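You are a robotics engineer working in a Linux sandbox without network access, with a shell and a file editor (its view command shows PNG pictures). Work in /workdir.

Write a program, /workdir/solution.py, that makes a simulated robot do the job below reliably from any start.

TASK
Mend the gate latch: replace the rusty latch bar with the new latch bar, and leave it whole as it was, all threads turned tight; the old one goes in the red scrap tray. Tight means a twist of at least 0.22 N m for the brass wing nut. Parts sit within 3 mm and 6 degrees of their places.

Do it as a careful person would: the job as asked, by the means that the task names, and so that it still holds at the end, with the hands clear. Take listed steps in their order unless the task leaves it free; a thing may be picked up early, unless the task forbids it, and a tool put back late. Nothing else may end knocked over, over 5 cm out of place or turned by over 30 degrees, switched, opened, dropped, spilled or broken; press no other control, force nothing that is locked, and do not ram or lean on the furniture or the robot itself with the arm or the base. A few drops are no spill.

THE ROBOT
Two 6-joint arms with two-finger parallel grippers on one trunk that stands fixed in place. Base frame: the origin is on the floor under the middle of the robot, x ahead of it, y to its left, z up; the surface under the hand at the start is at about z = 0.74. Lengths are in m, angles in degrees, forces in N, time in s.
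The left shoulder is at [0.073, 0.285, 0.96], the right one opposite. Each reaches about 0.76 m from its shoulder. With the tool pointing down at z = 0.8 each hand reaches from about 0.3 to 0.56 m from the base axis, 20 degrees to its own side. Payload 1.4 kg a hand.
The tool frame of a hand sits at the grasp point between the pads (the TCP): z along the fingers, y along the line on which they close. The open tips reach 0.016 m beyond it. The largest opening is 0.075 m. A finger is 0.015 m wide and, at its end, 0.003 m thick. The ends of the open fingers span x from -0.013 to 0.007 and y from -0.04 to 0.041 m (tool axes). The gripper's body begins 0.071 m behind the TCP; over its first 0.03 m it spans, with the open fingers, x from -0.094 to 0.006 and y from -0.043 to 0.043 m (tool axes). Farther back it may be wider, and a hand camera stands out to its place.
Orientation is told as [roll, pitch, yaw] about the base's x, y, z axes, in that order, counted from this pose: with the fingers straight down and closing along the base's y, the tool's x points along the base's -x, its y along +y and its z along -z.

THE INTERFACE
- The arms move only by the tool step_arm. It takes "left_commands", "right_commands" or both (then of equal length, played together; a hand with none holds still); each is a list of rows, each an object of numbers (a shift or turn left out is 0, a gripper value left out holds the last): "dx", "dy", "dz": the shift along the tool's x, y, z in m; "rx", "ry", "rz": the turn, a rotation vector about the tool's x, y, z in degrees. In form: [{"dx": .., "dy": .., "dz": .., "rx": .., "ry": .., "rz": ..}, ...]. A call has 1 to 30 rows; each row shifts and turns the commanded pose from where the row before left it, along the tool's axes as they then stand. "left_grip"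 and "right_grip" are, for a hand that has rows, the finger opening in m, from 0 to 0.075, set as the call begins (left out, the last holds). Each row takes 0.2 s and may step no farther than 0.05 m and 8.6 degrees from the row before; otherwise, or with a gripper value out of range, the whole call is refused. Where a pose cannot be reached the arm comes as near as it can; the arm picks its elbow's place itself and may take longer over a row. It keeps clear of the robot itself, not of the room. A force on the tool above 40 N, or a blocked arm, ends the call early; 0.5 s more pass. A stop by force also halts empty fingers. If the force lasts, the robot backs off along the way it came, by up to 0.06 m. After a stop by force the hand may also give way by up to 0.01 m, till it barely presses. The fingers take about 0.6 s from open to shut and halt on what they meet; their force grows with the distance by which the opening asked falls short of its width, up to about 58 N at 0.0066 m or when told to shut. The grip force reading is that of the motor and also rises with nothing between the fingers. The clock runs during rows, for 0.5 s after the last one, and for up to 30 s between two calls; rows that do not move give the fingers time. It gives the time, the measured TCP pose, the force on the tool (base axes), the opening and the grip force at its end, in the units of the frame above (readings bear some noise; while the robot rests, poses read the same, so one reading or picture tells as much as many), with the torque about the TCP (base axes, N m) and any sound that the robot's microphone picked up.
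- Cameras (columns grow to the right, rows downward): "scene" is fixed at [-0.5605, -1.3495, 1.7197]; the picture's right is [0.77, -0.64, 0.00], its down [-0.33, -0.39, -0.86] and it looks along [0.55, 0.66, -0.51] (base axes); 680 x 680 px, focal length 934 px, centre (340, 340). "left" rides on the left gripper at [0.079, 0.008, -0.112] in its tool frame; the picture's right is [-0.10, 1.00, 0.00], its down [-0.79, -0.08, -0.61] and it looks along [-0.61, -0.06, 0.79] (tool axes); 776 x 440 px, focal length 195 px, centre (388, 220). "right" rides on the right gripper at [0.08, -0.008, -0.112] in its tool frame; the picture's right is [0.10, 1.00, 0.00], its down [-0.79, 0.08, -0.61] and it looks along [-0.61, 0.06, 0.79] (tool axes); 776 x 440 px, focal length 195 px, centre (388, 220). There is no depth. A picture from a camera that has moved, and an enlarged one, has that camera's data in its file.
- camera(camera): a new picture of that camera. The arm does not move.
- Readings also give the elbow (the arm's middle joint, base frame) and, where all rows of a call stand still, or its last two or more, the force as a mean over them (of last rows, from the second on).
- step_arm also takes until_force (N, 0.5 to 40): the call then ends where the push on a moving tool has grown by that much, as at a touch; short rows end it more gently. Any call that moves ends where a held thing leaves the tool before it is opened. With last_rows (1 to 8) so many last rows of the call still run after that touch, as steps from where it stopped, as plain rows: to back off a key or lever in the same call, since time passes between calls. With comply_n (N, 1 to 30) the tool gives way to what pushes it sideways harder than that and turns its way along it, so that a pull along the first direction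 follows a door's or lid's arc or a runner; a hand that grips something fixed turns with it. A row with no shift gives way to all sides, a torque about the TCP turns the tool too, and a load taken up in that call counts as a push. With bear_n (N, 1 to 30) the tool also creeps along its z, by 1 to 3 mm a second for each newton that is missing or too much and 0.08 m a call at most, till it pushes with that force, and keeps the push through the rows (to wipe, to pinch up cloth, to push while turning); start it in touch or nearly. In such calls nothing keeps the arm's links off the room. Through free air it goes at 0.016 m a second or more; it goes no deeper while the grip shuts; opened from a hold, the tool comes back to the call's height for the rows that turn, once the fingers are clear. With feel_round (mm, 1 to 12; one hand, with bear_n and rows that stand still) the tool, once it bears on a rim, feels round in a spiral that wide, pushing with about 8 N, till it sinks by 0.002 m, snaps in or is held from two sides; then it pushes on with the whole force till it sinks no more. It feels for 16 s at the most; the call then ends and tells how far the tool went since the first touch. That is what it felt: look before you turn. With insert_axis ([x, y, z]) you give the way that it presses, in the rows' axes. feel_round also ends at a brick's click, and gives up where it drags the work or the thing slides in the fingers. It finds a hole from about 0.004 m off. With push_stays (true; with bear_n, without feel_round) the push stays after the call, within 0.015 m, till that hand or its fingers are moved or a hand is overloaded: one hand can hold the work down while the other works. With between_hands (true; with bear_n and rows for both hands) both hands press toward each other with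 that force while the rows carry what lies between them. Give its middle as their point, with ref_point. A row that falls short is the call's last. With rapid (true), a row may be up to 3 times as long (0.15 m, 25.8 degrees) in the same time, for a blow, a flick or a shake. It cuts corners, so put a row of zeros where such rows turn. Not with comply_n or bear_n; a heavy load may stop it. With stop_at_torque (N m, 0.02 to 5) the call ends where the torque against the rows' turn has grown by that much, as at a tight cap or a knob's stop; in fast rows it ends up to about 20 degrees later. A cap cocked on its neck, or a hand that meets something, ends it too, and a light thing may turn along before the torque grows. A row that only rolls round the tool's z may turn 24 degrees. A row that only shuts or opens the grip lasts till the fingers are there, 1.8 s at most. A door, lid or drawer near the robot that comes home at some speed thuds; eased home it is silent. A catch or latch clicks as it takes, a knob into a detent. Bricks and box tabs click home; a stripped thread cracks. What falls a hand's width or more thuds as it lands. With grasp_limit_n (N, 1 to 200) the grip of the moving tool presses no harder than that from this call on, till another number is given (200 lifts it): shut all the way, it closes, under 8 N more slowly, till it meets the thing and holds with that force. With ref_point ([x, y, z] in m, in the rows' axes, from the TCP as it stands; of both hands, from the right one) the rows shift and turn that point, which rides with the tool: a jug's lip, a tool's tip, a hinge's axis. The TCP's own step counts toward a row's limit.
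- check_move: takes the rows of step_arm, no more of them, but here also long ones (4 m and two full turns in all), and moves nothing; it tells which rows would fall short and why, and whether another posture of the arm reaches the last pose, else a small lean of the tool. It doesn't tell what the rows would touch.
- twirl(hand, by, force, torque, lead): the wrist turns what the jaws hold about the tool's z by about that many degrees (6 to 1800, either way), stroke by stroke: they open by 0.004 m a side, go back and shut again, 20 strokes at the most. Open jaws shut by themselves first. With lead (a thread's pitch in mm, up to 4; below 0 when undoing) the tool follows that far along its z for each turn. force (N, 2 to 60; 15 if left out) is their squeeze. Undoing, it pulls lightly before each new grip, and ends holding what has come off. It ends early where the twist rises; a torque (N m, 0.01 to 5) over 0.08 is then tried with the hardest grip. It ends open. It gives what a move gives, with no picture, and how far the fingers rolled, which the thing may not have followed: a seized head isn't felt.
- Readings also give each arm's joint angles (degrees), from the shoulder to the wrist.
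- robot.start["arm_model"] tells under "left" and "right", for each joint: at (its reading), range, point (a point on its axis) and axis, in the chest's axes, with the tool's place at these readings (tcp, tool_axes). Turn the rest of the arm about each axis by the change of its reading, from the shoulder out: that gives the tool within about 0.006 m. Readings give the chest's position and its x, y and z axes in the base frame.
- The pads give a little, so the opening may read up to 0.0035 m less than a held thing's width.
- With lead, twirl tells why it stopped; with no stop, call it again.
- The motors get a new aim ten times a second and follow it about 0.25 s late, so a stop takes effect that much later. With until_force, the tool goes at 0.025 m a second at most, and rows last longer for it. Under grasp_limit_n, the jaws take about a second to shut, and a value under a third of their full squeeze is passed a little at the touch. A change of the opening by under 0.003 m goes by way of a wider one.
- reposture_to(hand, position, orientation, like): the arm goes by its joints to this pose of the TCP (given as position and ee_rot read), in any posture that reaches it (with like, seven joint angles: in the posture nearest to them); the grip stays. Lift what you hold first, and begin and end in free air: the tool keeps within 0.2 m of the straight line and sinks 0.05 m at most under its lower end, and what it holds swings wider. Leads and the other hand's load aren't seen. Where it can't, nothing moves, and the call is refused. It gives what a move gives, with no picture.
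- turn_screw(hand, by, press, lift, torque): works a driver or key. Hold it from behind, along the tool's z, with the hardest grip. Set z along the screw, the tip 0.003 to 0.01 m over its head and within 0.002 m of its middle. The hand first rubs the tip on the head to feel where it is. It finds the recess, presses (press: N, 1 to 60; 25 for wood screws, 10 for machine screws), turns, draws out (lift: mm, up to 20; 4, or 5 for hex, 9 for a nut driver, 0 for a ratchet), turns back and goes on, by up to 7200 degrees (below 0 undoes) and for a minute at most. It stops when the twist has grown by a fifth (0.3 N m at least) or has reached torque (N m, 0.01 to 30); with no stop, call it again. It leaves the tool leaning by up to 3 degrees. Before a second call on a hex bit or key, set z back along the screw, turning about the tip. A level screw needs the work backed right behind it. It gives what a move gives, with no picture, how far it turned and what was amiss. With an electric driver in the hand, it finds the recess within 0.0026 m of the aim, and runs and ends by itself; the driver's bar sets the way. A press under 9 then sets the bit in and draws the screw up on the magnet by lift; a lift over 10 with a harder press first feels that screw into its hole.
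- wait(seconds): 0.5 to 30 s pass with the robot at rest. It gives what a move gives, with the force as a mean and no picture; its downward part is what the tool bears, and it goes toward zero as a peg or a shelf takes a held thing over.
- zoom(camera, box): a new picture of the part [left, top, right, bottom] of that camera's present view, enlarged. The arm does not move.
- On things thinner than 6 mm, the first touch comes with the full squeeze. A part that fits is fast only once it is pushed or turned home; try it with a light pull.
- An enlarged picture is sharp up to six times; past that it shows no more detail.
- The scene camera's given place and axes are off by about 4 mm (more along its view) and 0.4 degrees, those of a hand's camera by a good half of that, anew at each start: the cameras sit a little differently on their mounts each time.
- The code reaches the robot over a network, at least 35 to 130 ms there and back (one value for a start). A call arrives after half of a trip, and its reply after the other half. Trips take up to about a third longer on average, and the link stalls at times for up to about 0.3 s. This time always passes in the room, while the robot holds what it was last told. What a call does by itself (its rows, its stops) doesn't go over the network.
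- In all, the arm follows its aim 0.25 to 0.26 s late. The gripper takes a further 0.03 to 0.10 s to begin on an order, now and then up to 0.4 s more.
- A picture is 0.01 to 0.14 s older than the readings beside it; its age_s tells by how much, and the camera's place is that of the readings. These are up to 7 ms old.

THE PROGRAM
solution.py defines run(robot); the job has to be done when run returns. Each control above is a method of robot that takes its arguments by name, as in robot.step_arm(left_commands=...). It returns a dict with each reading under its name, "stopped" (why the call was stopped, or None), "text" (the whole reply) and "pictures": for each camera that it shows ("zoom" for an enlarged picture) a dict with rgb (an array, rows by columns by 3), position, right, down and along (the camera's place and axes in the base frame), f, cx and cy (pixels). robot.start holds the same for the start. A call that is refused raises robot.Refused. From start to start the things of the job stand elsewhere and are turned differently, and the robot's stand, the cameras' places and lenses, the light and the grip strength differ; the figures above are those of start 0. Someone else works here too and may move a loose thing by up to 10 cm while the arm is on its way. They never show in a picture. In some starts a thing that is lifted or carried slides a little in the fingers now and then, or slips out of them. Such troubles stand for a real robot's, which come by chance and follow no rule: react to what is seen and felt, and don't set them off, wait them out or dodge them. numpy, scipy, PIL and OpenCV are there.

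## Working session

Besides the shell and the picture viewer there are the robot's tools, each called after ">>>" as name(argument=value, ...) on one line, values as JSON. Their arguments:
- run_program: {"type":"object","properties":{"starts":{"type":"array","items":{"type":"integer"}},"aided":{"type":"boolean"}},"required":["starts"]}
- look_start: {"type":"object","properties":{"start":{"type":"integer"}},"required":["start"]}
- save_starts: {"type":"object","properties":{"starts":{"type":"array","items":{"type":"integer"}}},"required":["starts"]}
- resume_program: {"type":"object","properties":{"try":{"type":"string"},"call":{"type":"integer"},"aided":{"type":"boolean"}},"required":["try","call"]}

Start 0 reads:
clock: 0.0
left_position: [0.2738, 0.009, 0.9671]
left_ee_rot: [-0.1, -0.5, -0.2]
left_wrist_force: [0.5, 0.1, 0.2]
left_ft_torque: [-0.01, 0.01, 0.0]
left_opening: 0.075
left_gripper_force: 0.0
left_joint angles: [48.6, 25.8, 0.0, 75.7, 78.1, 90.3, 48.4]
left_elbow: [0.1489, 0.199, 1.1981]
right_position: [0.2914, -0.2664, 0.9653]
right_ee_rot: [0.3, -0.3, 0.0]
right_wrist_force: [0.4, -0.6, -0.1]
right_ft_torque: [0.01, -0.01, 0.02]
right_opening: 0.075
right_gripper_force: 0.2
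right_joint angles: [6.8, 1.0, 0.0, 107.0, 71.8, 89.7, 6.8]
right_elbow: [0.0839, -0.2969, 1.224]
chest position: [-0.0, 0.0, 0.9601]
chest axes: [[1.0, 0.0, 0.0], [0.0, 1.0, 0.0], [0.0, 0.0, 1.0]]
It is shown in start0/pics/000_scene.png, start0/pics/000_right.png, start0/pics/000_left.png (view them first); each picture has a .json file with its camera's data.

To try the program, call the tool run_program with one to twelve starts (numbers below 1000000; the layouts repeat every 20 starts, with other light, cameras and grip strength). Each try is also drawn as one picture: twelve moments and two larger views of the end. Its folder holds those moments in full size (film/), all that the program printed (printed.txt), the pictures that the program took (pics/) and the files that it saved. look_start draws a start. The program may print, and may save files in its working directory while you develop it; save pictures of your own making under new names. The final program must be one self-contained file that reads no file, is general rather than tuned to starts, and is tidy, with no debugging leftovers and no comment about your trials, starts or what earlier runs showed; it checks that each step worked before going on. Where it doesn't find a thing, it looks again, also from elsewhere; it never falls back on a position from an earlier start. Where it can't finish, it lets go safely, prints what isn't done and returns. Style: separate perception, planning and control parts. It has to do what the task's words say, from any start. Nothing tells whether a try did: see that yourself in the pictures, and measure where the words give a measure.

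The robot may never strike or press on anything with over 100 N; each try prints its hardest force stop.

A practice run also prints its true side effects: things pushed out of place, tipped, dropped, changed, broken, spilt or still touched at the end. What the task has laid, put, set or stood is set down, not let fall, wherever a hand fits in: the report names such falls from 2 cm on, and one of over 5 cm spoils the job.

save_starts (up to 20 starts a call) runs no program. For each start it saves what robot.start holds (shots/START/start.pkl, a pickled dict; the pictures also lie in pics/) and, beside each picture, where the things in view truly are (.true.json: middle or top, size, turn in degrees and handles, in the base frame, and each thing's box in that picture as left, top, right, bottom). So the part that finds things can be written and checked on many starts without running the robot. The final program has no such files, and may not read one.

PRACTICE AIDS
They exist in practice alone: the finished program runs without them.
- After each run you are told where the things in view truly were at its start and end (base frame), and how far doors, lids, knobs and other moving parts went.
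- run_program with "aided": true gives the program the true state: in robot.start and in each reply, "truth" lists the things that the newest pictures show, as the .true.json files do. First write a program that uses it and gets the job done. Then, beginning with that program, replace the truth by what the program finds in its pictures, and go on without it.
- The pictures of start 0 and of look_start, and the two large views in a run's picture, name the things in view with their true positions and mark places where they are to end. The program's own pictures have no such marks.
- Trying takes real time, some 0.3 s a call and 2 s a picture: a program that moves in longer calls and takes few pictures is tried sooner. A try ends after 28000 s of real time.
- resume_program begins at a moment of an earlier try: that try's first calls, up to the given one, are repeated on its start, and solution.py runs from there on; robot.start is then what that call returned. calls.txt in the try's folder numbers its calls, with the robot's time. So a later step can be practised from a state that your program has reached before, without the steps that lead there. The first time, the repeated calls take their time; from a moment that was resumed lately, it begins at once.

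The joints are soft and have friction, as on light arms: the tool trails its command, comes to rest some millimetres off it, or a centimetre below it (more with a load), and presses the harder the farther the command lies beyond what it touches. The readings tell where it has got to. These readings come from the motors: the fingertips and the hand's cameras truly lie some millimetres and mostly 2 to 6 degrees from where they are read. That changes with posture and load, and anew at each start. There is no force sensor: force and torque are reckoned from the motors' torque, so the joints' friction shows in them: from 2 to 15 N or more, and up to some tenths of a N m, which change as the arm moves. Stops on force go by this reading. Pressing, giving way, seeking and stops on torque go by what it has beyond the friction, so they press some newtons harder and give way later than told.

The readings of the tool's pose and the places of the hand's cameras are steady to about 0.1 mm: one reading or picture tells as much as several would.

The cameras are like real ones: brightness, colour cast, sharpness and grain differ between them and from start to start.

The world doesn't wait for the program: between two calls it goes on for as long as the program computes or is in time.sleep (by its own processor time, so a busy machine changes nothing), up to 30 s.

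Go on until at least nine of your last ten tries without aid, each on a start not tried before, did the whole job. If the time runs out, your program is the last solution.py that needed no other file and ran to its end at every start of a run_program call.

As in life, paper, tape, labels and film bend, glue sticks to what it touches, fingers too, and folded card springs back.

```bash
cd /workdir; ls -laR . | head -50; cat start0/pics/*.json; nproc; free -g; python3 -c "import numpy, scipy, cv2, PIL; print(numpy.__version__, scipy.__version__, cv2.__version__, PIL.__version__)"; pip list 2>/dev/null
```

```text
.:
total 16
drwxr-xr-x  4 agent agent 4096 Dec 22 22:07 .
drwxr-xr-x 22 root  root  4096 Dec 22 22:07 ..
drwxr-xr-x  2 agent agent 4096 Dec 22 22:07 pics
drwxr-xr-x  3 agent agent 4096 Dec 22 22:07 start0

./pics:
total 8
drwxr-xr-x 2 agent agent 4096 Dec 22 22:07 .
drwxr-xr-x 4 agent agent 4096 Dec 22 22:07 ..

./start0:
total 12
drwxr-xr-x 3 agent agent 4096 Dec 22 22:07 .
drwxr-xr-x 4 agent agent 4096 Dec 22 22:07 ..
drwxr-xr-x 2 agent agent 4096 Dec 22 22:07 pics

./start0/pics:
total 1504
drwxr-xr-x 2 agent agent   4096 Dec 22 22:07 .
drwxr-xr-x 3 agent agent   4096 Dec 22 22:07 ..
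-rw-r--r-- 1 agent agent    199 Jan  1  1970 000_left.json
-rw-r--r-- 1 agent agent 420969 Jan  1  1970 000_left.png
-rw-r--r-- 1 agent agent    197 Jan  1  1970 000_right.json
-rw-r--r-- 1 agent agent 499388 Jan  1  1970 000_right.png
-rw-r--r-- 1 agent agent    200 Jan  1  1970 000_scene.json
-rw-r--r-- 1 agent agent 594166 Jan  1  1970 000_scene.png
{"position": [0.1927, 0.0168, 1.0785], "right": [0.1008, 0.9949, -0.0003], "down": [0.7815, -0.0789, 0.619], "along": [0.6158, -0.0626, -0.7854], "f": 194.6, "cx": 388.0, "cy": 220.0, "age_s": 0.039}{"position": [0.2117, -0.2742, 1.0773], "right": [-0.0973, 0.9953, 0.0052], "down": [0.784, 0.0734, 0.6164], "along": [0.6132, 0.0641, -0.7874], "f": 194.6, "cx": 388.0, "cy": 220.0, "age_s": 0.04}{"position": [-0.5605, -1.3495, 1.7197], "right": [0.7671, -0.6415, 0.0], "down": [-0.3265, -0.3904, -0.8608], "along": [0.5522, 0.6604, -0.5089], "f": 934.1, "cx": 340.0, "cy": 340.0, "age_s": 0.098}2
               total        used        free      shared  buff/cache   available
Mem:               3           0           3           0           0           3
Swap:              0           0           0
2.3.5 1.16.1 4.12.0 12.3.0
```

View /workdir/start0/pics/000_scene.png

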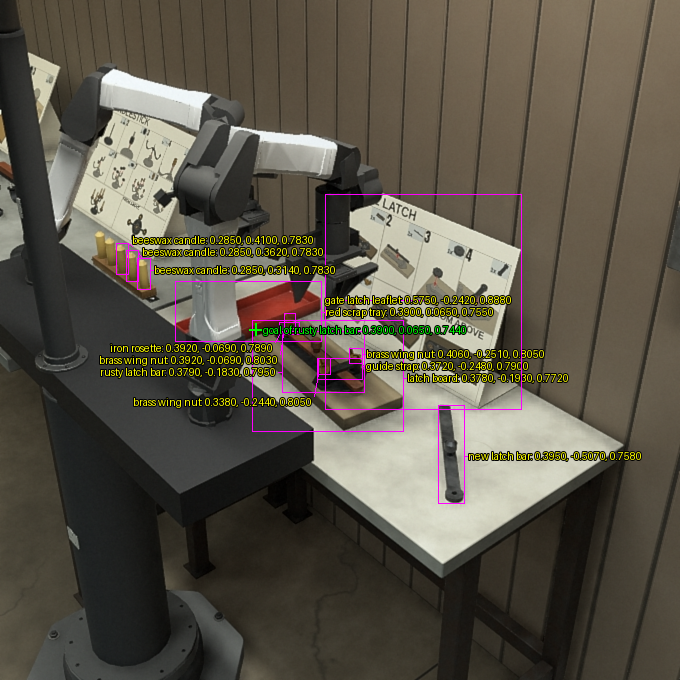

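View /workdir/start0/pics/000_right.png

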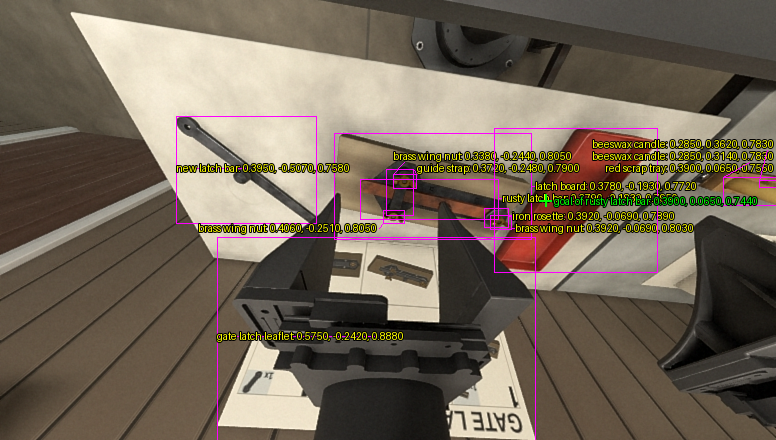

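View /workdir/start0/pics/000_left.png

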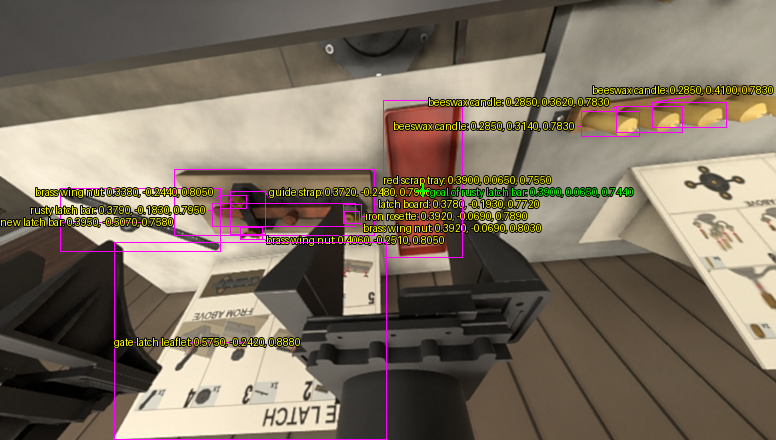

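>>> save_starts(starts=[0,1,2,3,4,5,6,7,8,9,10,11,12,13,14,15,16,17,18,19])

```text
shots/0: start.pkl, pics/000_scene.true.json, pics/000_right.true.json, pics/000_left.true.json
shots/1: start.pkl, pics/000_scene.true.json, pics/000_right.true.json, pics/000_left.true.json
shots/2: start.pkl, pics/000_scene.true.json, pics/000_right.true.json, pics/000_left.true.json
shots/3: start.pkl, pics/000_scene.true.json, pics/000_right.true.json, pics/000_left.true.json
shots/4: start.pkl, pics/000_scene.true.json, pics/000_right.true.json, pics/000_left.true.json
shots/5: start.pkl, pics/000_scene.true.json, pics/000_right.true.json, pics/000_left.true.json
shots/6: start.pkl, pics/000_scene.true.json, pics/000_right.true.json, pics/000_left.true.json
shots/7: start.pkl, pics/000_scene.true.json, pics/000_right.true.json, pics/000_left.true.json
shots/8: start.pkl, pics/000_scene.true.json, pics/000_right.true.json, pics/000_left.true.json
shots/9: start.pkl, pics/000_scene.true.json, pics/000_right.true.json, pics/000_left.true.json
shots/10: start.pkl, pics/000_scene.true.json, pics/000_right.true.json, pics/000_left.true.json
shots/11: start.pkl, pics/000_scene.true.json, pics/000_right.true.json, pics/000_left.true.json
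shots/12: start.pkl, pics/000_scene.true.json, pics/000_right.true.json, pics/000_left.true.json
shots/13: start.pkl, pics/000_scene.true.json, pics/000_right.true.json, pics/000_left.true.json
shots/14: start.pkl, pics/000_scene.true.json, pics/000_right.true.json, pics/000_left.true.json
shots/15: start.pkl, pics/000_scene.true.json, pics/000_right.true.json, pics/000_left.true.json
shots/16: start.pkl, pics/000_scene.true.json, pics/000_right.true.json, pics/000_left.true.json
shots/17: start.pkl, pics/000_scene.true.json, pics/000_right.true.json, pics/000_left.true.json
shots/18: start.pkl, pics/000_scene.true.json, pics/000_right.true.json, pics/000_left.true.json
shots/19: start.pkl, pics/000_scene.true.json, pics/000_right.true.json, pics/000_left.true.json
```

```bash
cd /workdir; ls shots/0 shots/0/pics; cat shots/0/pics/000_scene.true.json; echo; python3 -c "
import pickle, numpy as np
d=pickle.load(open('shots/0/start.pkl','rb'))
for k,v in d.items():
    if k=='pictures':
        for c,p in v.items():
            print(c,{a:(b if a!='rgb' else b.shape) for a,b in p.items()})
    else: print(k,':',repr(v))
"
```

```text
shots/0:
pics
start.pkl

shots/0/pics:
000_left.json
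000_left.png
000_left.true.json
000_right.json
000_right.png
000_right.true.json
000_scene.json
000_scene.png
000_scene.true.json
{"time_s": 0.0, "things": [{"name": "latch board", "centre": [0.378, -0.193, 0.772], "size": [0.33, 0.13, 0.064], "yaw": -96.0, "tilt": 0, "foot_top_z": [0.74, 0.803], "box": [252, 320, 403, 431]}, {"name": "new latch bar", "centre": [0.395, -0.507, 0.758], "size": [0.26, 0.03, 0.037], "yaw": 48.0, "tilt": 0, "foot_top_z": [0.74, 0.777], "box": [438, 405, 464, 503]}, {"name": "iron rosette", "centre": [0.392, -0.069, 0.789], "size": [0.038, 0.038, 0.008], "yaw": -96.0, "tilt": 0, "foot_top_z": [0.785, 0.793], "box": [279, 322, 299, 334]}, {"name": "guide strap", "centre": [0.372, -0.248, 0.79], "size": [0.094, 0.026, 0.008], "yaw": -6.0, "tilt": 0, "foot_top_z": [0.786, 0.794], "box": [317, 358, 362, 379]}, {"name": "brass wing nut", "centre": [0.392, -0.069, 0.803], "size": [0.036, 0.017, 0.021], "yaw": -96.0, "tilt": 0, "foot_top_z": [0.793, 0.814], "box": [284, 313, 295, 328]}, {"name": "brass wing nut", "centre": [0.338, -0.244, 0.805], "size": [0.036, 0.017, 0.021], "yaw": -96.0, "tilt": 0, "foot_top_z": [0.794, 0.815], "box": [318, 358, 330, 374]}, {"name": "brass wing nut", "centre": [0.406, -0.251, 0.805], "size": [0.036, 0.017, 0.021], "yaw": -96.0, "tilt": 0, "foot_top_z": [0.794, 0.815], "box": [349, 348, 362, 363]}, {"name": "rusty latch bar", "centre": [0.379, -0.183, 0.795], "size": [0.26, 0.03, 0.037], "yaw": -96.0, "tilt": 0, "foot_top_z": [0.777, 0.814], "box": [282, 331, 364, 392]}, {"name": "red scrap tray", "top": [0.39, 0.065, 0.744], "size": [0.1, 0.29], "yaw": -90.0}, {"name": "red scrap tray", "centre": [0.39, 0.065, 0.755], "size": [0.11, 0.3, 0.03], "yaw": -90.0, "tilt": 0, "foot_top_z": [0.74, 0.77], "box": [175, 281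, 321, 341]}, {"name": "gate latch leaflet", "centre": [0.575, -0.242, 0.888], "size": [0.42, 0.115, 0.296], "yaw": -88.0, "tilt": 0, "foot_top_z": [0.74, 1.036], "box": [325, 194, 521, 409]}, {"name": "beeswax candle", "centre": [0.285, 0.314, 0.783], "size": [0.021, 0.021, 0.079], "yaw": -90.0, "tilt": 0, "foot_top_z": [0.744, 0.823], "box": [137, 258, 150, 289]}, {"name": "beeswax candle", "centre": [0.285, 0.362, 0.783], "size": [0.021, 0.021, 0.079], "yaw": -90.0, "tilt": 0, "foot_top_z": [0.744, 0.823], "box": [126, 250, 138, 281]}, {"name": "beeswax candle", "centre": [0.285, 0.41, 0.783], "size": [0.021, 0.021, 0.079], "yaw": -90.0, "tilt": 0, "foot_top_z": [0.744, 0.823], "box": [116, 243, 128, 274]}]}
stopped : None
text : 'clock: 0.0\nleft_position: [0.2738, 0.009, 0.9671]\nleft_ee_rot: [-0.1, -0.5, -0.2]\nleft_wrist_force: [0.5, 0.1, 0.2]\nleft_ft_torque: [-0.01, 0.01, 0.0]\nleft_opening: 0.075\nleft_gripper_force: 0.0\nleft_joint angles: [48.6, 25.8, 0.0, 75.7, 78.1, 90.3, 48.4]\nleft_elbow: [0.1489, 0.199, 1.1981]\nright_position: [0.2914, -0.2664, 0.9653]\nright_ee_rot: [0.3, -0.3, 0.0]\nright_wrist_force: [0.4, -0.6, -0.1]\nright_ft_torque: [0.01, -0.01, 0.02]\nright_opening: 0.075\nright_gripper_force: 0.2\nright_joint angles: [6.8, 1.0, 0.0, 107.0, 71.8, 89.7, 6.8]\nright_elbow: [0.0839, -0.2969, 1.224]\nchest position: [-0.0, 0.0, 0.9601]\nchest axes: [[1.0, 0.0, 0.0], [0.0, 1.0, 0.0], [0.0, 0.0, 1.0]]'
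clock : 0.0
left_position : [0.2738, 0.009, 0.9671]
left_ee_rot : [-0.1, -0.5, -0.2]
left_wrist_force : [0.5, 0.1, 0.2]
left_ft_torque : [-0.01, 0.01, 0.0]
left_opening : 0.075
left_gripper_force : 0.0
left_joint angles : [48.6, 25.8, 0.0, 75.7, 78.1, 90.3, 48.4]
left_elbow : [0.1489, 0.199, 1.1981]
right_position : [0.2914, -0.2664, 0.9653]
right_ee_rot : [0.3, -0.3, 0.0]
right_wrist_force : [0.4, -0.6, -0.1]
right_ft_torque : [0.01, -0.01, 0.02]
right_opening : 0.075
right_gripper_force : 0.2
right_joint angles : [6.8, 1.0, 0.0, 107.0, 71.8, 89.7, 6.8]
right_elbow : [0.0839, -0.2969, 1.224]
chest position : [-0.0, 0.0, 0.9601]
chest axes : [[1.0, 0.0, 0.0], [0.0, 1.0, 0.0], [0.0, 0.0, 1.0]]
scene {'position': array([-0.5605, -1.3495,  1.7197]), 'right': array([ 0.7671, -0.6415,  0.    ]), 'down': array([-0.3265, -0.3904, -0.8608]), 'along': array([ 0.5522,  0.6604, -0.5089]), 'f': 934.1, 'cx': 340.0, 'cy': 340.0, 'age_s': 0.098, 'rgb': (680, 680, 3)}
right {'position': array([ 0.2117, -0.2742,  1.0773]), 'right': array([-0.0973,  0.9953,  0.0052]), 'down': array([0.784 , 0.0734, 0.6164]), 'along': array([ 0.6132,  0.0641, -0.7874]), 'f': 194.6, 'cx': 388.0, 'cy': 220.0, 'age_s': 0.04, 'rgb': (440, 776, 3)}
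left {'position': array([0.1927, 0.0168, 1.0785]), 'right': array([ 1.008e-01,  9.949e-01, -3.000e-04]), 'down': array([ 0.7815, -0.0789,  0.619 ]), 'along': array([ 0.6158, -0.0626, -0.7854]), 'f': 194.6, 'cx': 388.0, 'cy': 220.0, 'age_s': 0.039, 'rgb': (440, 776, 3)}
arm_model : {'left': {'at': [48.63, 25.83, 0.0, 75.7, 78.1, 90.34, 48.42], 'range': [[-148.0, 173.0], [-88.0, 118.0], [0.0, 0.0], [2.0, 175.0], [-88.0, 88.0], [2.0, 178.0], [-118.0, 118.0]], 'point': [[0.06, 0.3, -0.0409], [0.0732, 0.285, 0.0], [0.0732, 0.285, 0.0], [0.1492, 0.1986, 0.2376], [0.3158, 0.0095, 0.2474], [0.3423, -0.0205, 0.1737], [0.3165, 0.0091, 0.1381]], 'axis': [[0.0, 0.0, -1.0], [0.7505, 0.6609, 0.0], [0.0, 0.0, 0.0], [0.7505, 0.6609, 0.0], [0.7505, 0.6609, 0.0], [0.6609, -0.7505, 0.0065], [-0.0087, 0.001, 1.0]], 'slides': [False, False, False, False, False, False, False], 'tcp': [0.2736, 0.0091, 0.0068], 'tool_axes': [[-1.0, 0.0037, -0.0087], [0.0037, 1.0, -0.0009], [0.0087, -0.001, -1.0]]}, 'right': {'at': [6.78, 0.95, 0.0, 106.96, 71.77, 89.7, 6.82], 'range': [[-148.0, 173.0], [-88.0, 118.0], [0.0, 0.0], [2.0, 175.0], [-88.0, 88.0], [2.0, 178.0], [-118.0, 118.0]], 'point': [[0.06, -0.3, -0.0409], [0.0799, -0.2976, 0.0], [0.0799, -0.2976, 0.0], [0.0842, -0.2971, 0.264], [0.334, -0.2674, 0.2457], [0.3737, -0.2627, 0.1719], [0.3346, -0.2672, 0.1364]], 'axis': [[0.0, 0.0, 1.0], [-0.1181, 0.993, 0.0], [0.0, 0.0, 0.0], [-0.1181, 0.993, 0.0], [-0.1181, 0.993, 0.0], [-0.993, -0.1181, -0.0056], [0.005, 0.0058, -1.0]], 'slides': [False, False, False, False, False, False, False], 'tcp': [0.2913, -0.2664, 0.0052], 'tool_axes': [[-1.0, 0.0007, -0.005], [0.0006, 1.0, 0.0058], [0.005, 0.0058, -1.0]]}}
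```

View /workdir/shots/0/pics/000_scene.png

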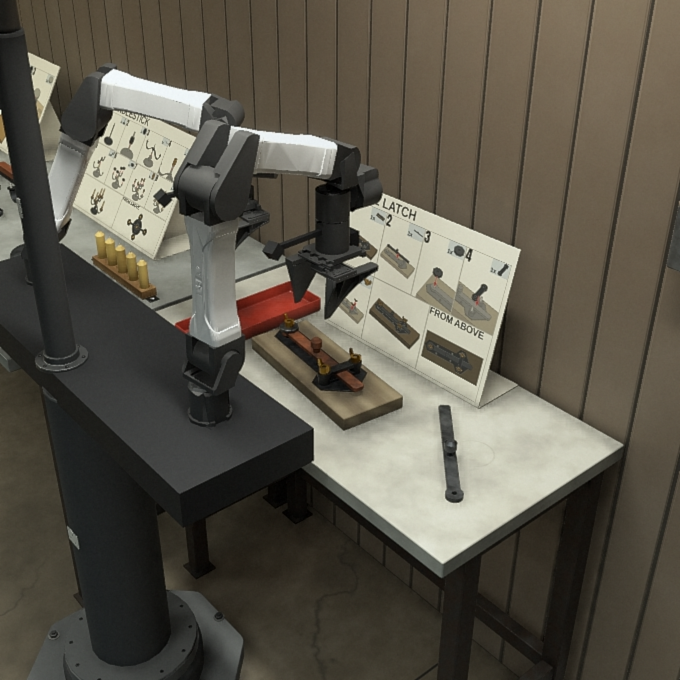

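```bash
cd /workdir; cat > tab.py <<'E'
import json,pickle
for s in range(20):
    th={}
    for c in ['scene','right','left']:
        for t in json.load(open(f'shots/{s}/pics/000_{c}.true.json'))['things']:
            if 'centre' in t: th[(t['name'],tuple(t['centre']))]=t
    d=pickle.load(open(f'shots/{s}/start.pkl','rb'))
    print('--',s,d['left_position'],d['right_position'],d['chest position'],d['scene']['position'] if 'scene' in d else d['pictures']['scene']['position'], d['pictures']['right']['f'])
    o=[]
    for (n,c),t in th.items():
        if n in('latch board','new latch bar','red scrap tray','gate latch leaflet'):
            o.append(f"{n.split()[-1]} {c} {t['yaw']:.0f}")
    print('   ',' | '.join(o))
    print('    sizes',{n.split()[-1]:t['size'] for (n,c),t in th.items() if n in('latch board','new latch bar','red scrap tray','guide strap','brass wing nut','iron rosette')} if s<4 else '', 'others',set(n for n,c in th if n not in('latch board','new latch bar','red scrap tray','guide strap','brass wing nut','iron rosette','rusty latch bar','gate latch leaflet')))
E
python3 tab.py
python3 -c "
from PIL import Image
W=Image.new('RGB',(5*400,4*400))
for s in range(20):
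    W.paste(Image.open(f'shots/{s}/pics/000_scene.png').crop((100,120,600,620)).resize((400,400)),((s%5)*400,(s//5)*400))
W.save('pics/all_scene.png')"
```

```text
-- 0 [0.2738, 0.009, 0.9671] [0.2914, -0.2664, 0.9653] [-0.0, 0.0, 0.9601] [-0.5605 -1.3495  1.7197] 194.6
    board (0.378, -0.193, 0.772) -96 | bar (0.395, -0.507, 0.758) 48 | tray (0.39, 0.065, 0.755) -90 | leaflet (0.575, -0.242, 0.888) -88
    sizes {'board': [0.33, 0.13, 0.064], 'bar': [0.26, 0.03, 0.037], 'rosette': [0.038, 0.038, 0.008], 'strap': [0.094, 0.026, 0.008], 'nut': [0.036, 0.017, 0.021], 'tray': [0.11, 0.3, 0.03]} others {'beeswax candle'}
-- 1 [0.2627, 0.0765, 1.0003] [0.3283, -0.2175, 0.9655] [-0.0, 0.0, 0.9601] [-0.0828 -0.2377  2.0704] 194.6
    board (0.347, -0.125, 0.772) -112 | bar (0.427, -0.416, 0.758) 2 | leaflet (0.574, -0.117, 0.888) -89 | tray (0.39, 0.165, 0.755) -90
    sizes {'board': [0.33, 0.13, 0.064], 'bar': [0.26, 0.03, 0.037], 'rosette': [0.038, 0.038, 0.008], 'strap': [0.094, 0.026, 0.008], 'nut': [0.036, 0.017, 0.021], 'tray': [0.11, 0.3, 0.03]} others {'beeswax candle'}
-- 2 [0.2661, 0.067, 0.9658] [0.297, -0.2597, 0.9651] [-0.0001, -0.0, 0.9601] [-0.0738 -0.8434  1.2339] 194.6
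    board (0.337, -0.157, 0.772) -87 | bar (0.318, -0.444, 0.758) -6 | tray (0.34, 0.115, 0.755) -90 | leaflet (0.498, -0.186, 0.888) -93
    sizes {'board': [0.33, 0.13, 0.064], 'bar': [0.26, 0.03, 0.037], 'rosette': [0.038, 0.038, 0.008], 'strap': [0.094, 0.026, 0.008], 'nut': [0.036, 0.017, 0.021], 'tray': [0.11, 0.3, 0.03]} others {'beeswax candle'}
-- 3 [0.3454, 0.194, 0.9648] [0.2836, -0.4306, 0.9641] [0.0001, 0.0002, 0.96] [-0.0198  1.0926  1.1285] 194.6
    board (0.385, -0.007, 0.772) -102 | bar (0.465, -0.319, 0.758) 13 | tray (0.39, 0.265, 0.755) -90 | leaflet (0.557, -0.047, 0.888) -90
    sizes {'board': [0.33, 0.13, 0.064], 'bar': [0.26, 0.03, 0.037], 'rosette': [0.038, 0.038, 0.008], 'strap': [0.094, 0.026, 0.008], 'nut': [0.036, 0.017, 0.021], 'tray': [0.11, 0.3, 0.03]} others {'bench light switch', 'beeswax candle'}
-- 4 [0.3087, 0.1301, 0.9657] [0.3182, -0.1038, 0.9656] [-0.0, -0.0, 0.96] [-0.4282 -1.1532  1.7577] 194.6
    board (0.301, -0.058, 0.772) -82 | bar (0.3, -0.295, 0.758) -1 | leaflet (0.515, -0.101, 0.888) -90 | tray (0.34, 0.215, 0.755) -90
    sizes  others {'beeswax candle'}
-- 5 [0.2702, 0.025, 0.9673] [0.3096, -0.243, 0.9652] [-0.0, 0.0001, 0.9601] [-0.2479 -0.9393  1.6229] 194.6
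    board (0.265, -0.155, 0.772) -116 | bar (0.267, -0.396, 0.758) 5 | leaflet (0.474, -0.175, 0.888) -90 | tray (0.29, 0.115, 0.755) -90
    sizes  others {'beeswax candle'}
-- 6 [0.3055, 0.1322, 0.9661] [0.3031, -0.1371, 0.9658] [0.0001, -0.0, 0.96] [ 0.064  -0.65    1.5602] 194.6
    board (0.35, -0.102, 0.772) -88 | bar (0.411, -0.385, 0.758) -138 | tray (0.44, 0.165, 0.755) -90 | leaflet (0.608, -0.131, 0.888) -85
    sizes  others {'brass spacer', 'beeswax candle'}
-- 7 [0.3202, 0.1007, 0.9656] [0.3243, -0.2253, 0.9979] [-0.0, 0.0001, 0.9599] [-0.0623  0.9296  1.1527] 194.6
    board (0.393, -0.145, 0.772) -110 | bar (0.407, -0.476, 0.758) -20 | tray (0.44, 0.115, 0.755) -90 | leaflet (0.609, -0.183, 0.888) -89
    sizes  others {'brass spacer', 'beeswax candle', 'brass candle cup'}
-- 8 [0.2704, -0.043, 0.9675] [0.2842, -0.3259, 0.9649] [-0.0001, -0.0, 0.96] [-0.0179 -0.9515  1.3635] 194.6
    board (0.293, -0.28, 0.772) -90 | bar (0.443, -0.534, 0.758) 170 | tray (0.34, 0.065, 0.755) -90 | leaflet (0.52, -0.269, 0.888) -89
    sizes  others {'beeswax candle'}
-- 9 [0.2682, 0.057, 0.986] [0.3197, -0.2296, 0.9948] [-0.0, 0.0, 0.9601] [-0.3528  0.3852  1.847 ] 194.6
    board (0.245, -0.131, 0.772) -82 | bar (0.269, -0.455, 0.758) 147 | leaflet (0.472, -0.197, 0.888) -91 | tray (0.29, 0.115, 0.755) -90
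    sizes  others {'beeswax candle'}
-- 10 [0.3161, 0.1021, 0.9661] [0.2981, -0.1494, 0.965] [-0.0, 0.0, 0.9599] [-0.1812 -0.9111  1.1677] 194.6
    board (0.241, -0.116, 0.772) -111 | bar (0.315, -0.42, 0.758) -37 | leaflet (0.467, -0.081, 0.888) -85 | tray (0.29, 0.215, 0.755) -90
    sizes  others set()
-- 11 [0.3115, 0.1247, 0.966] [0.3128, -0.1109, 0.966] [0.0, 0.0001, 0.9599] [-0.1468 -1.0841  1.5172] 194.6
    board (0.358, -0.081, 0.772) -61 | bar (0.421, -0.375, 0.758) -14 | tray (0.39, 0.215, 0.755) -90 | leaflet (0.581, -0.083, 0.888) -92
    sizes  others {'beeswax candle'}
-- 12 [0.2688, 0.0376, 0.9675] [0.276, -0.2816, 0.9967] [0.0, -0.0001, 0.9599] [ 0.0031 -0.0268  1.4787] 194.6
    board (0.251, -0.141, 0.772) -63 | bar (0.255, -0.462, 0.758) -64 | tray (0.29, 0.115, 0.755) -90 | leaflet (0.466, -0.181, 0.888) -92
    sizes  others {'beeswax candle'}
-- 13 [0.2653, 0.0643, 0.9675] [0.3362, -0.2045, 0.9652] [-0.0, -0.0, 0.9601] [-0.101   0.9476  1.1605] 194.6
    board (0.43, -0.139, 0.772) -92 | bar (0.404, -0.409, 0.758) 0 | tray (0.44, 0.165, 0.755) -90 | leaflet (0.619, -0.127, 0.888) -94
    sizes  others {'brass spacer', 'beeswax candle', 'brass candle cup'}
-- 14 [0.274, 0.0167, 0.9686] [0.3288, -0.2661, 1.0226] [0.0, -0.0, 0.96] [ 0.0268 -0.8     1.4914] 194.6
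    board (0.383, -0.186, 0.772) -92 | bar (0.476, -0.507, 0.758) -12 | tray (0.39, 0.065, 0.755) -90 | leaflet (0.543, -0.224, 0.888) -90
    sizes  others {'brass spacer', 'beeswax candle'}
-- 15 [0.27, 0.0479, 0.966] [0.3287, -0.2762, 0.9654] [0.0, 0.0, 0.9601] [-0.1207  0.0999  2.0839] 194.6
    board (0.271, -0.155, 0.772) -108 | bar (0.309, -0.512, 0.758) -25 | leaflet (0.473, -0.198, 0.888) -91 | tray (0.29, 0.115, 0.755) -90
    sizes  others {'beeswax candle'}
-- 16 [0.2689, 0.0409, 0.9667] [0.287, -0.2713, 1.0064] [-0.0001, 0.0, 0.9601] [-0.0366 -0.0941  1.7636] 194.6
    board (0.253, -0.139, 0.772) -74 | bar (0.316, -0.45, 0.758) -7 | tray (0.29, 0.115, 0.755) -90 | leaflet (0.475, -0.182, 0.888) -92
    sizes  others {'beeswax candle'}
-- 17 [0.2646, 0.0634, 0.9661] [0.3425, -0.1942, 0.9654] [-0.0, -0.0, 0.9602] [ 0.0768 -0.785   1.3908] 194.6
    board (0.408, -0.137, 0.772) -82 | bar (0.404, -0.405, 0.758) 23 | tray (0.44, 0.115, 0.755) -90 | leaflet (0.625, -0.198, 0.888) -89
    sizes  others {'brass spacer', 'beeswax candle'}
-- 18 [0.273, 0.0168, 0.966] [0.3268, -0.315, 0.9859] [-0.0001, 0.0001, 0.9601] [-0.1512 -0.6508  1.4623] 194.6
    board (0.356, -0.249, 0.772) -95 | bar (0.368, -0.482, 0.758) -12 | tray (0.39, 0.065, 0.755) -90 | leaflet (0.574, -0.225, 0.888) -90
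    sizes  others {'beeswax candle'}
-- 19 [0.3081, 0.1294, 0.9657] [0.2639, -0.068, 1.009] [0.0001, 0.0, 0.9601] [ 0.0595 -0.7446  1.3975] 194.6
    board (0.352, -0.045, 0.772) -79 | bar (0.339, -0.357, 0.758) -11 | tray (0.34, 0.215, 0.755) -90 | leaflet (0.528, -0.088, 0.888) -89
    sizes  others {'beeswax candle'}
```

View /workdir/pics/all_scene.png

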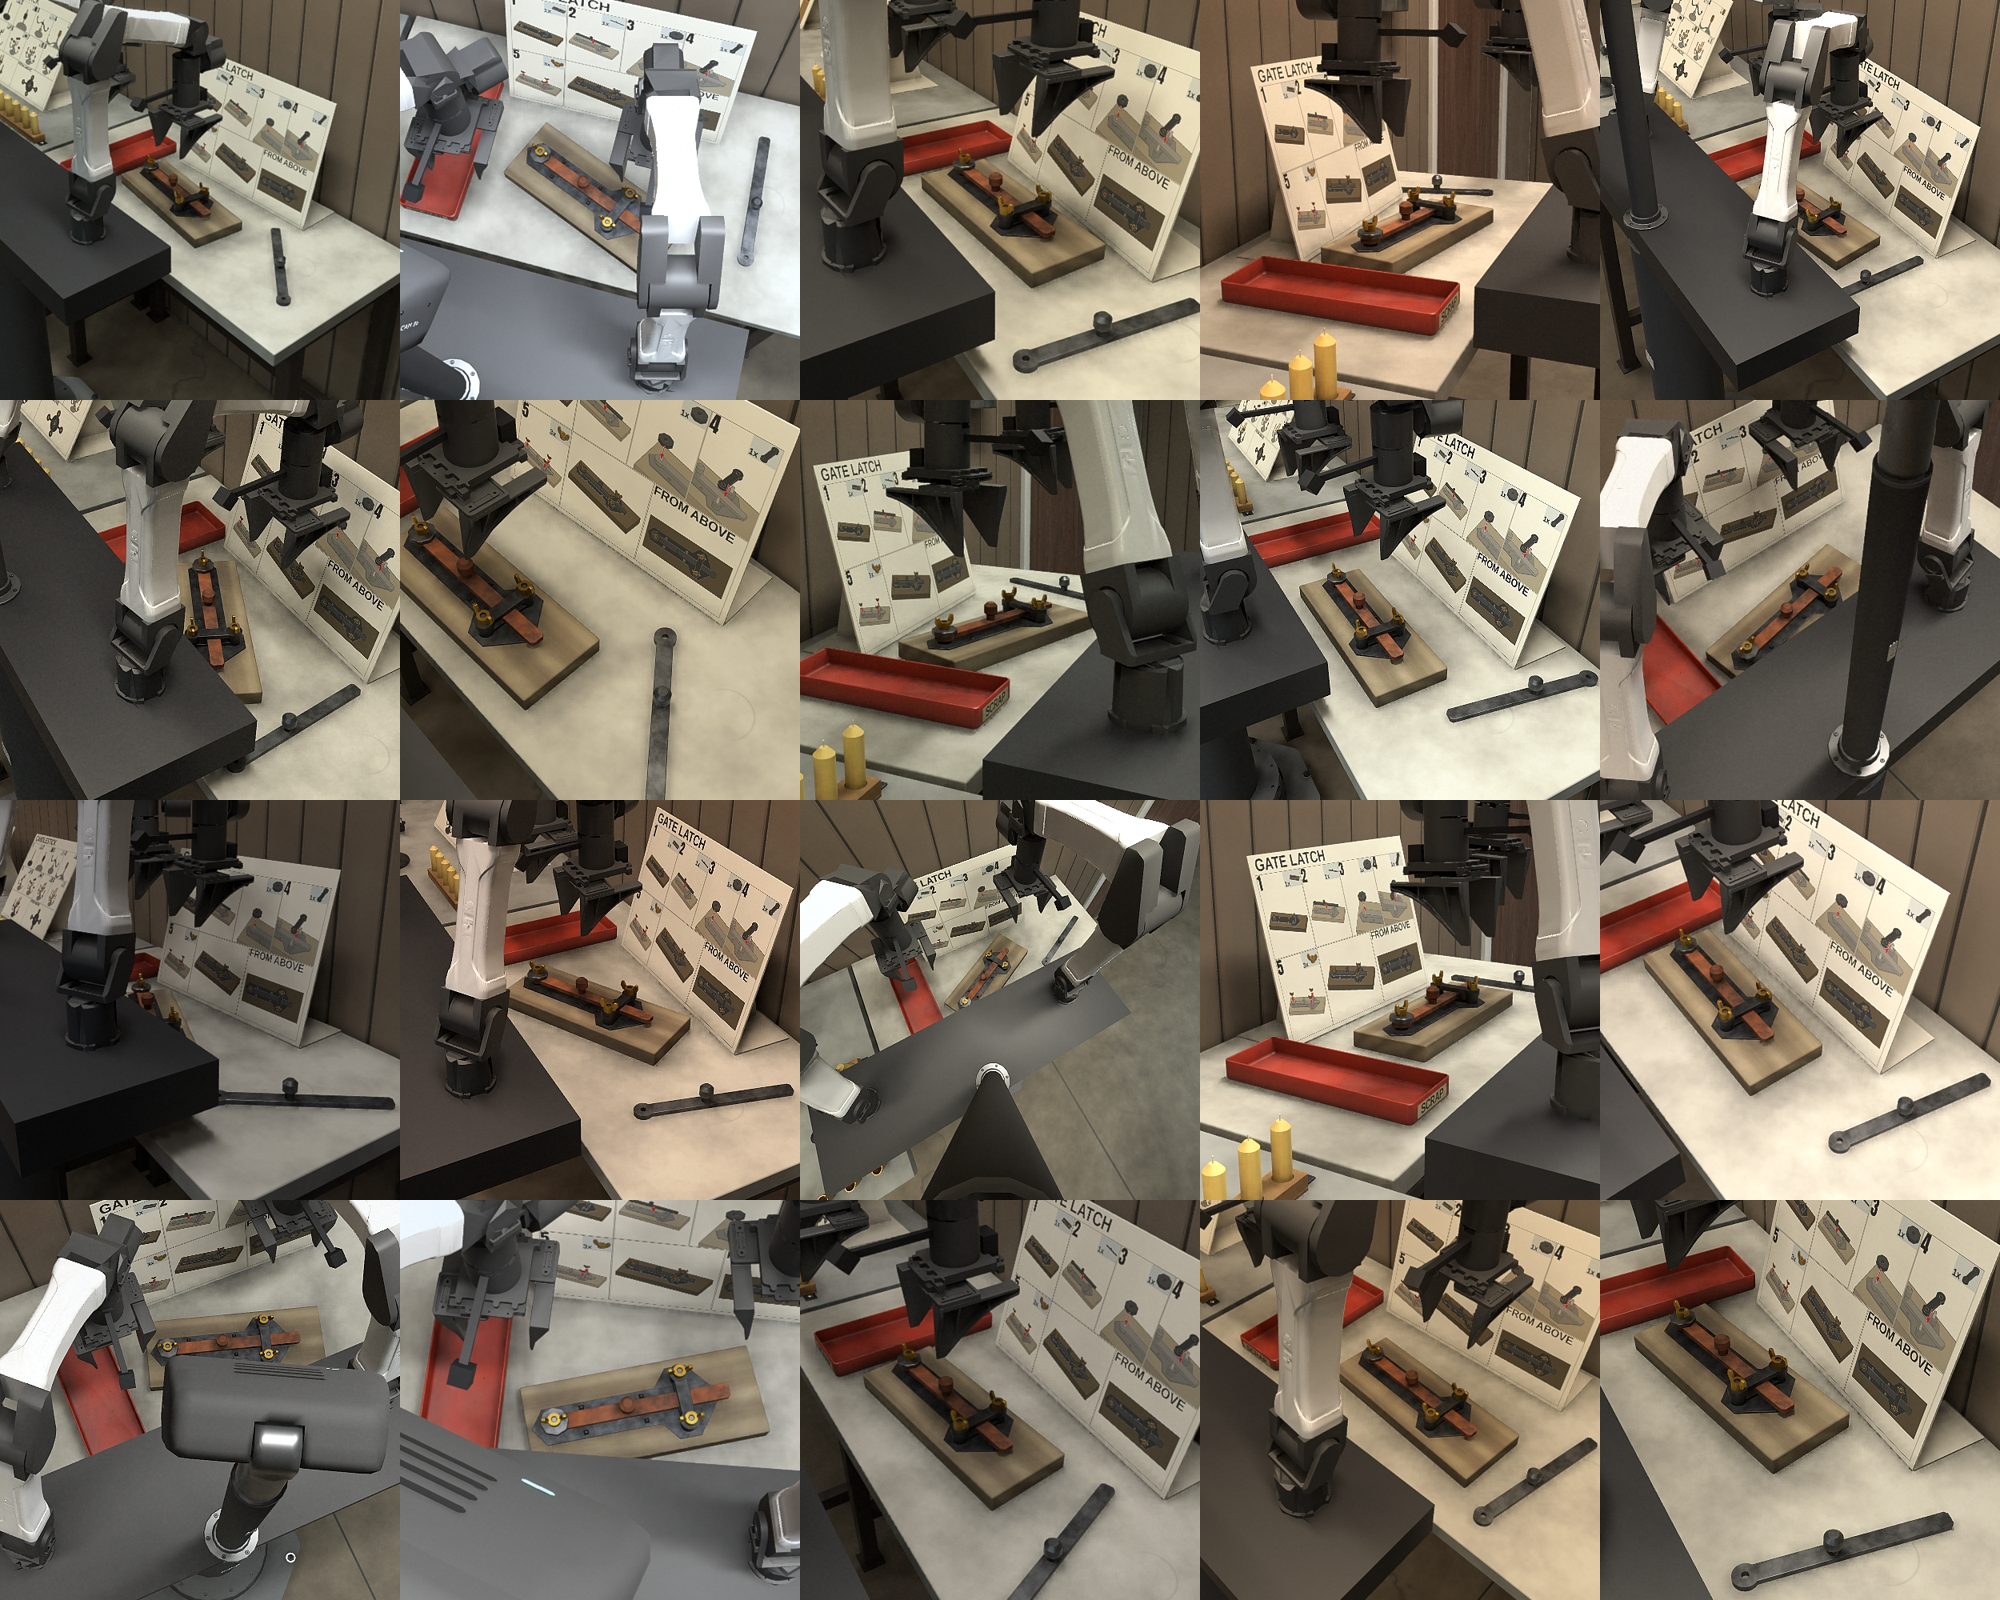

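```bash
cd /workdir; cat > solution.py <<'E'
import numpy as np, pickle
def proj(p,X):
    d=np.array(X)-p['position']; z=d@p['along']
    return np.array([p['cx']+p['f']*(d@p['right'])/z,p['cy']+p['f']*(d@p['down'])/z]),z
def run(robot):
    s=robot.start
    print([k for k in s], [a for a in dir(robot) if not a.startswith('_')])
    print(s['truth'])
    p=s['pictures']['scene']
    T=s['truth'] if isinstance(s['truth'],list) else s['truth']['things']
    seen=set()
    for t in T:
        r={'gate latch leaflet':0.24,'latch board':0.18,'iron rosette':0.05,'guide strap':0.07,'new latch bar':0.14}.get(t['name'])
        if r and t['name'] not in seen:
            seen.add(t['name'])
            uv,z=proj(p,t['centre']); h=r*p['f']/z
            box=[int(np.clip(v,0,680)) for v in (uv[0]-h,uv[1]-h,uv[0]+h,uv[1]+h)]
            o=robot.zoom(camera='scene',box=box)
            print(t['name'],box,o['text'],{k:(v if k!='rgb' else v.shape) for k,v in o['pictures']['zoom'].items()}, list(o))
    o=robot.zoom(camera='right',box=[288,120,488,320]); print(o['text'],{k:(v if k!='rgb' else v.shape) for k,v in o['pictures']['zoom'].items()})
    o=robot.camera(camera='right'); print(o['text'], list(o))
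E
```

```text
(no output)
```

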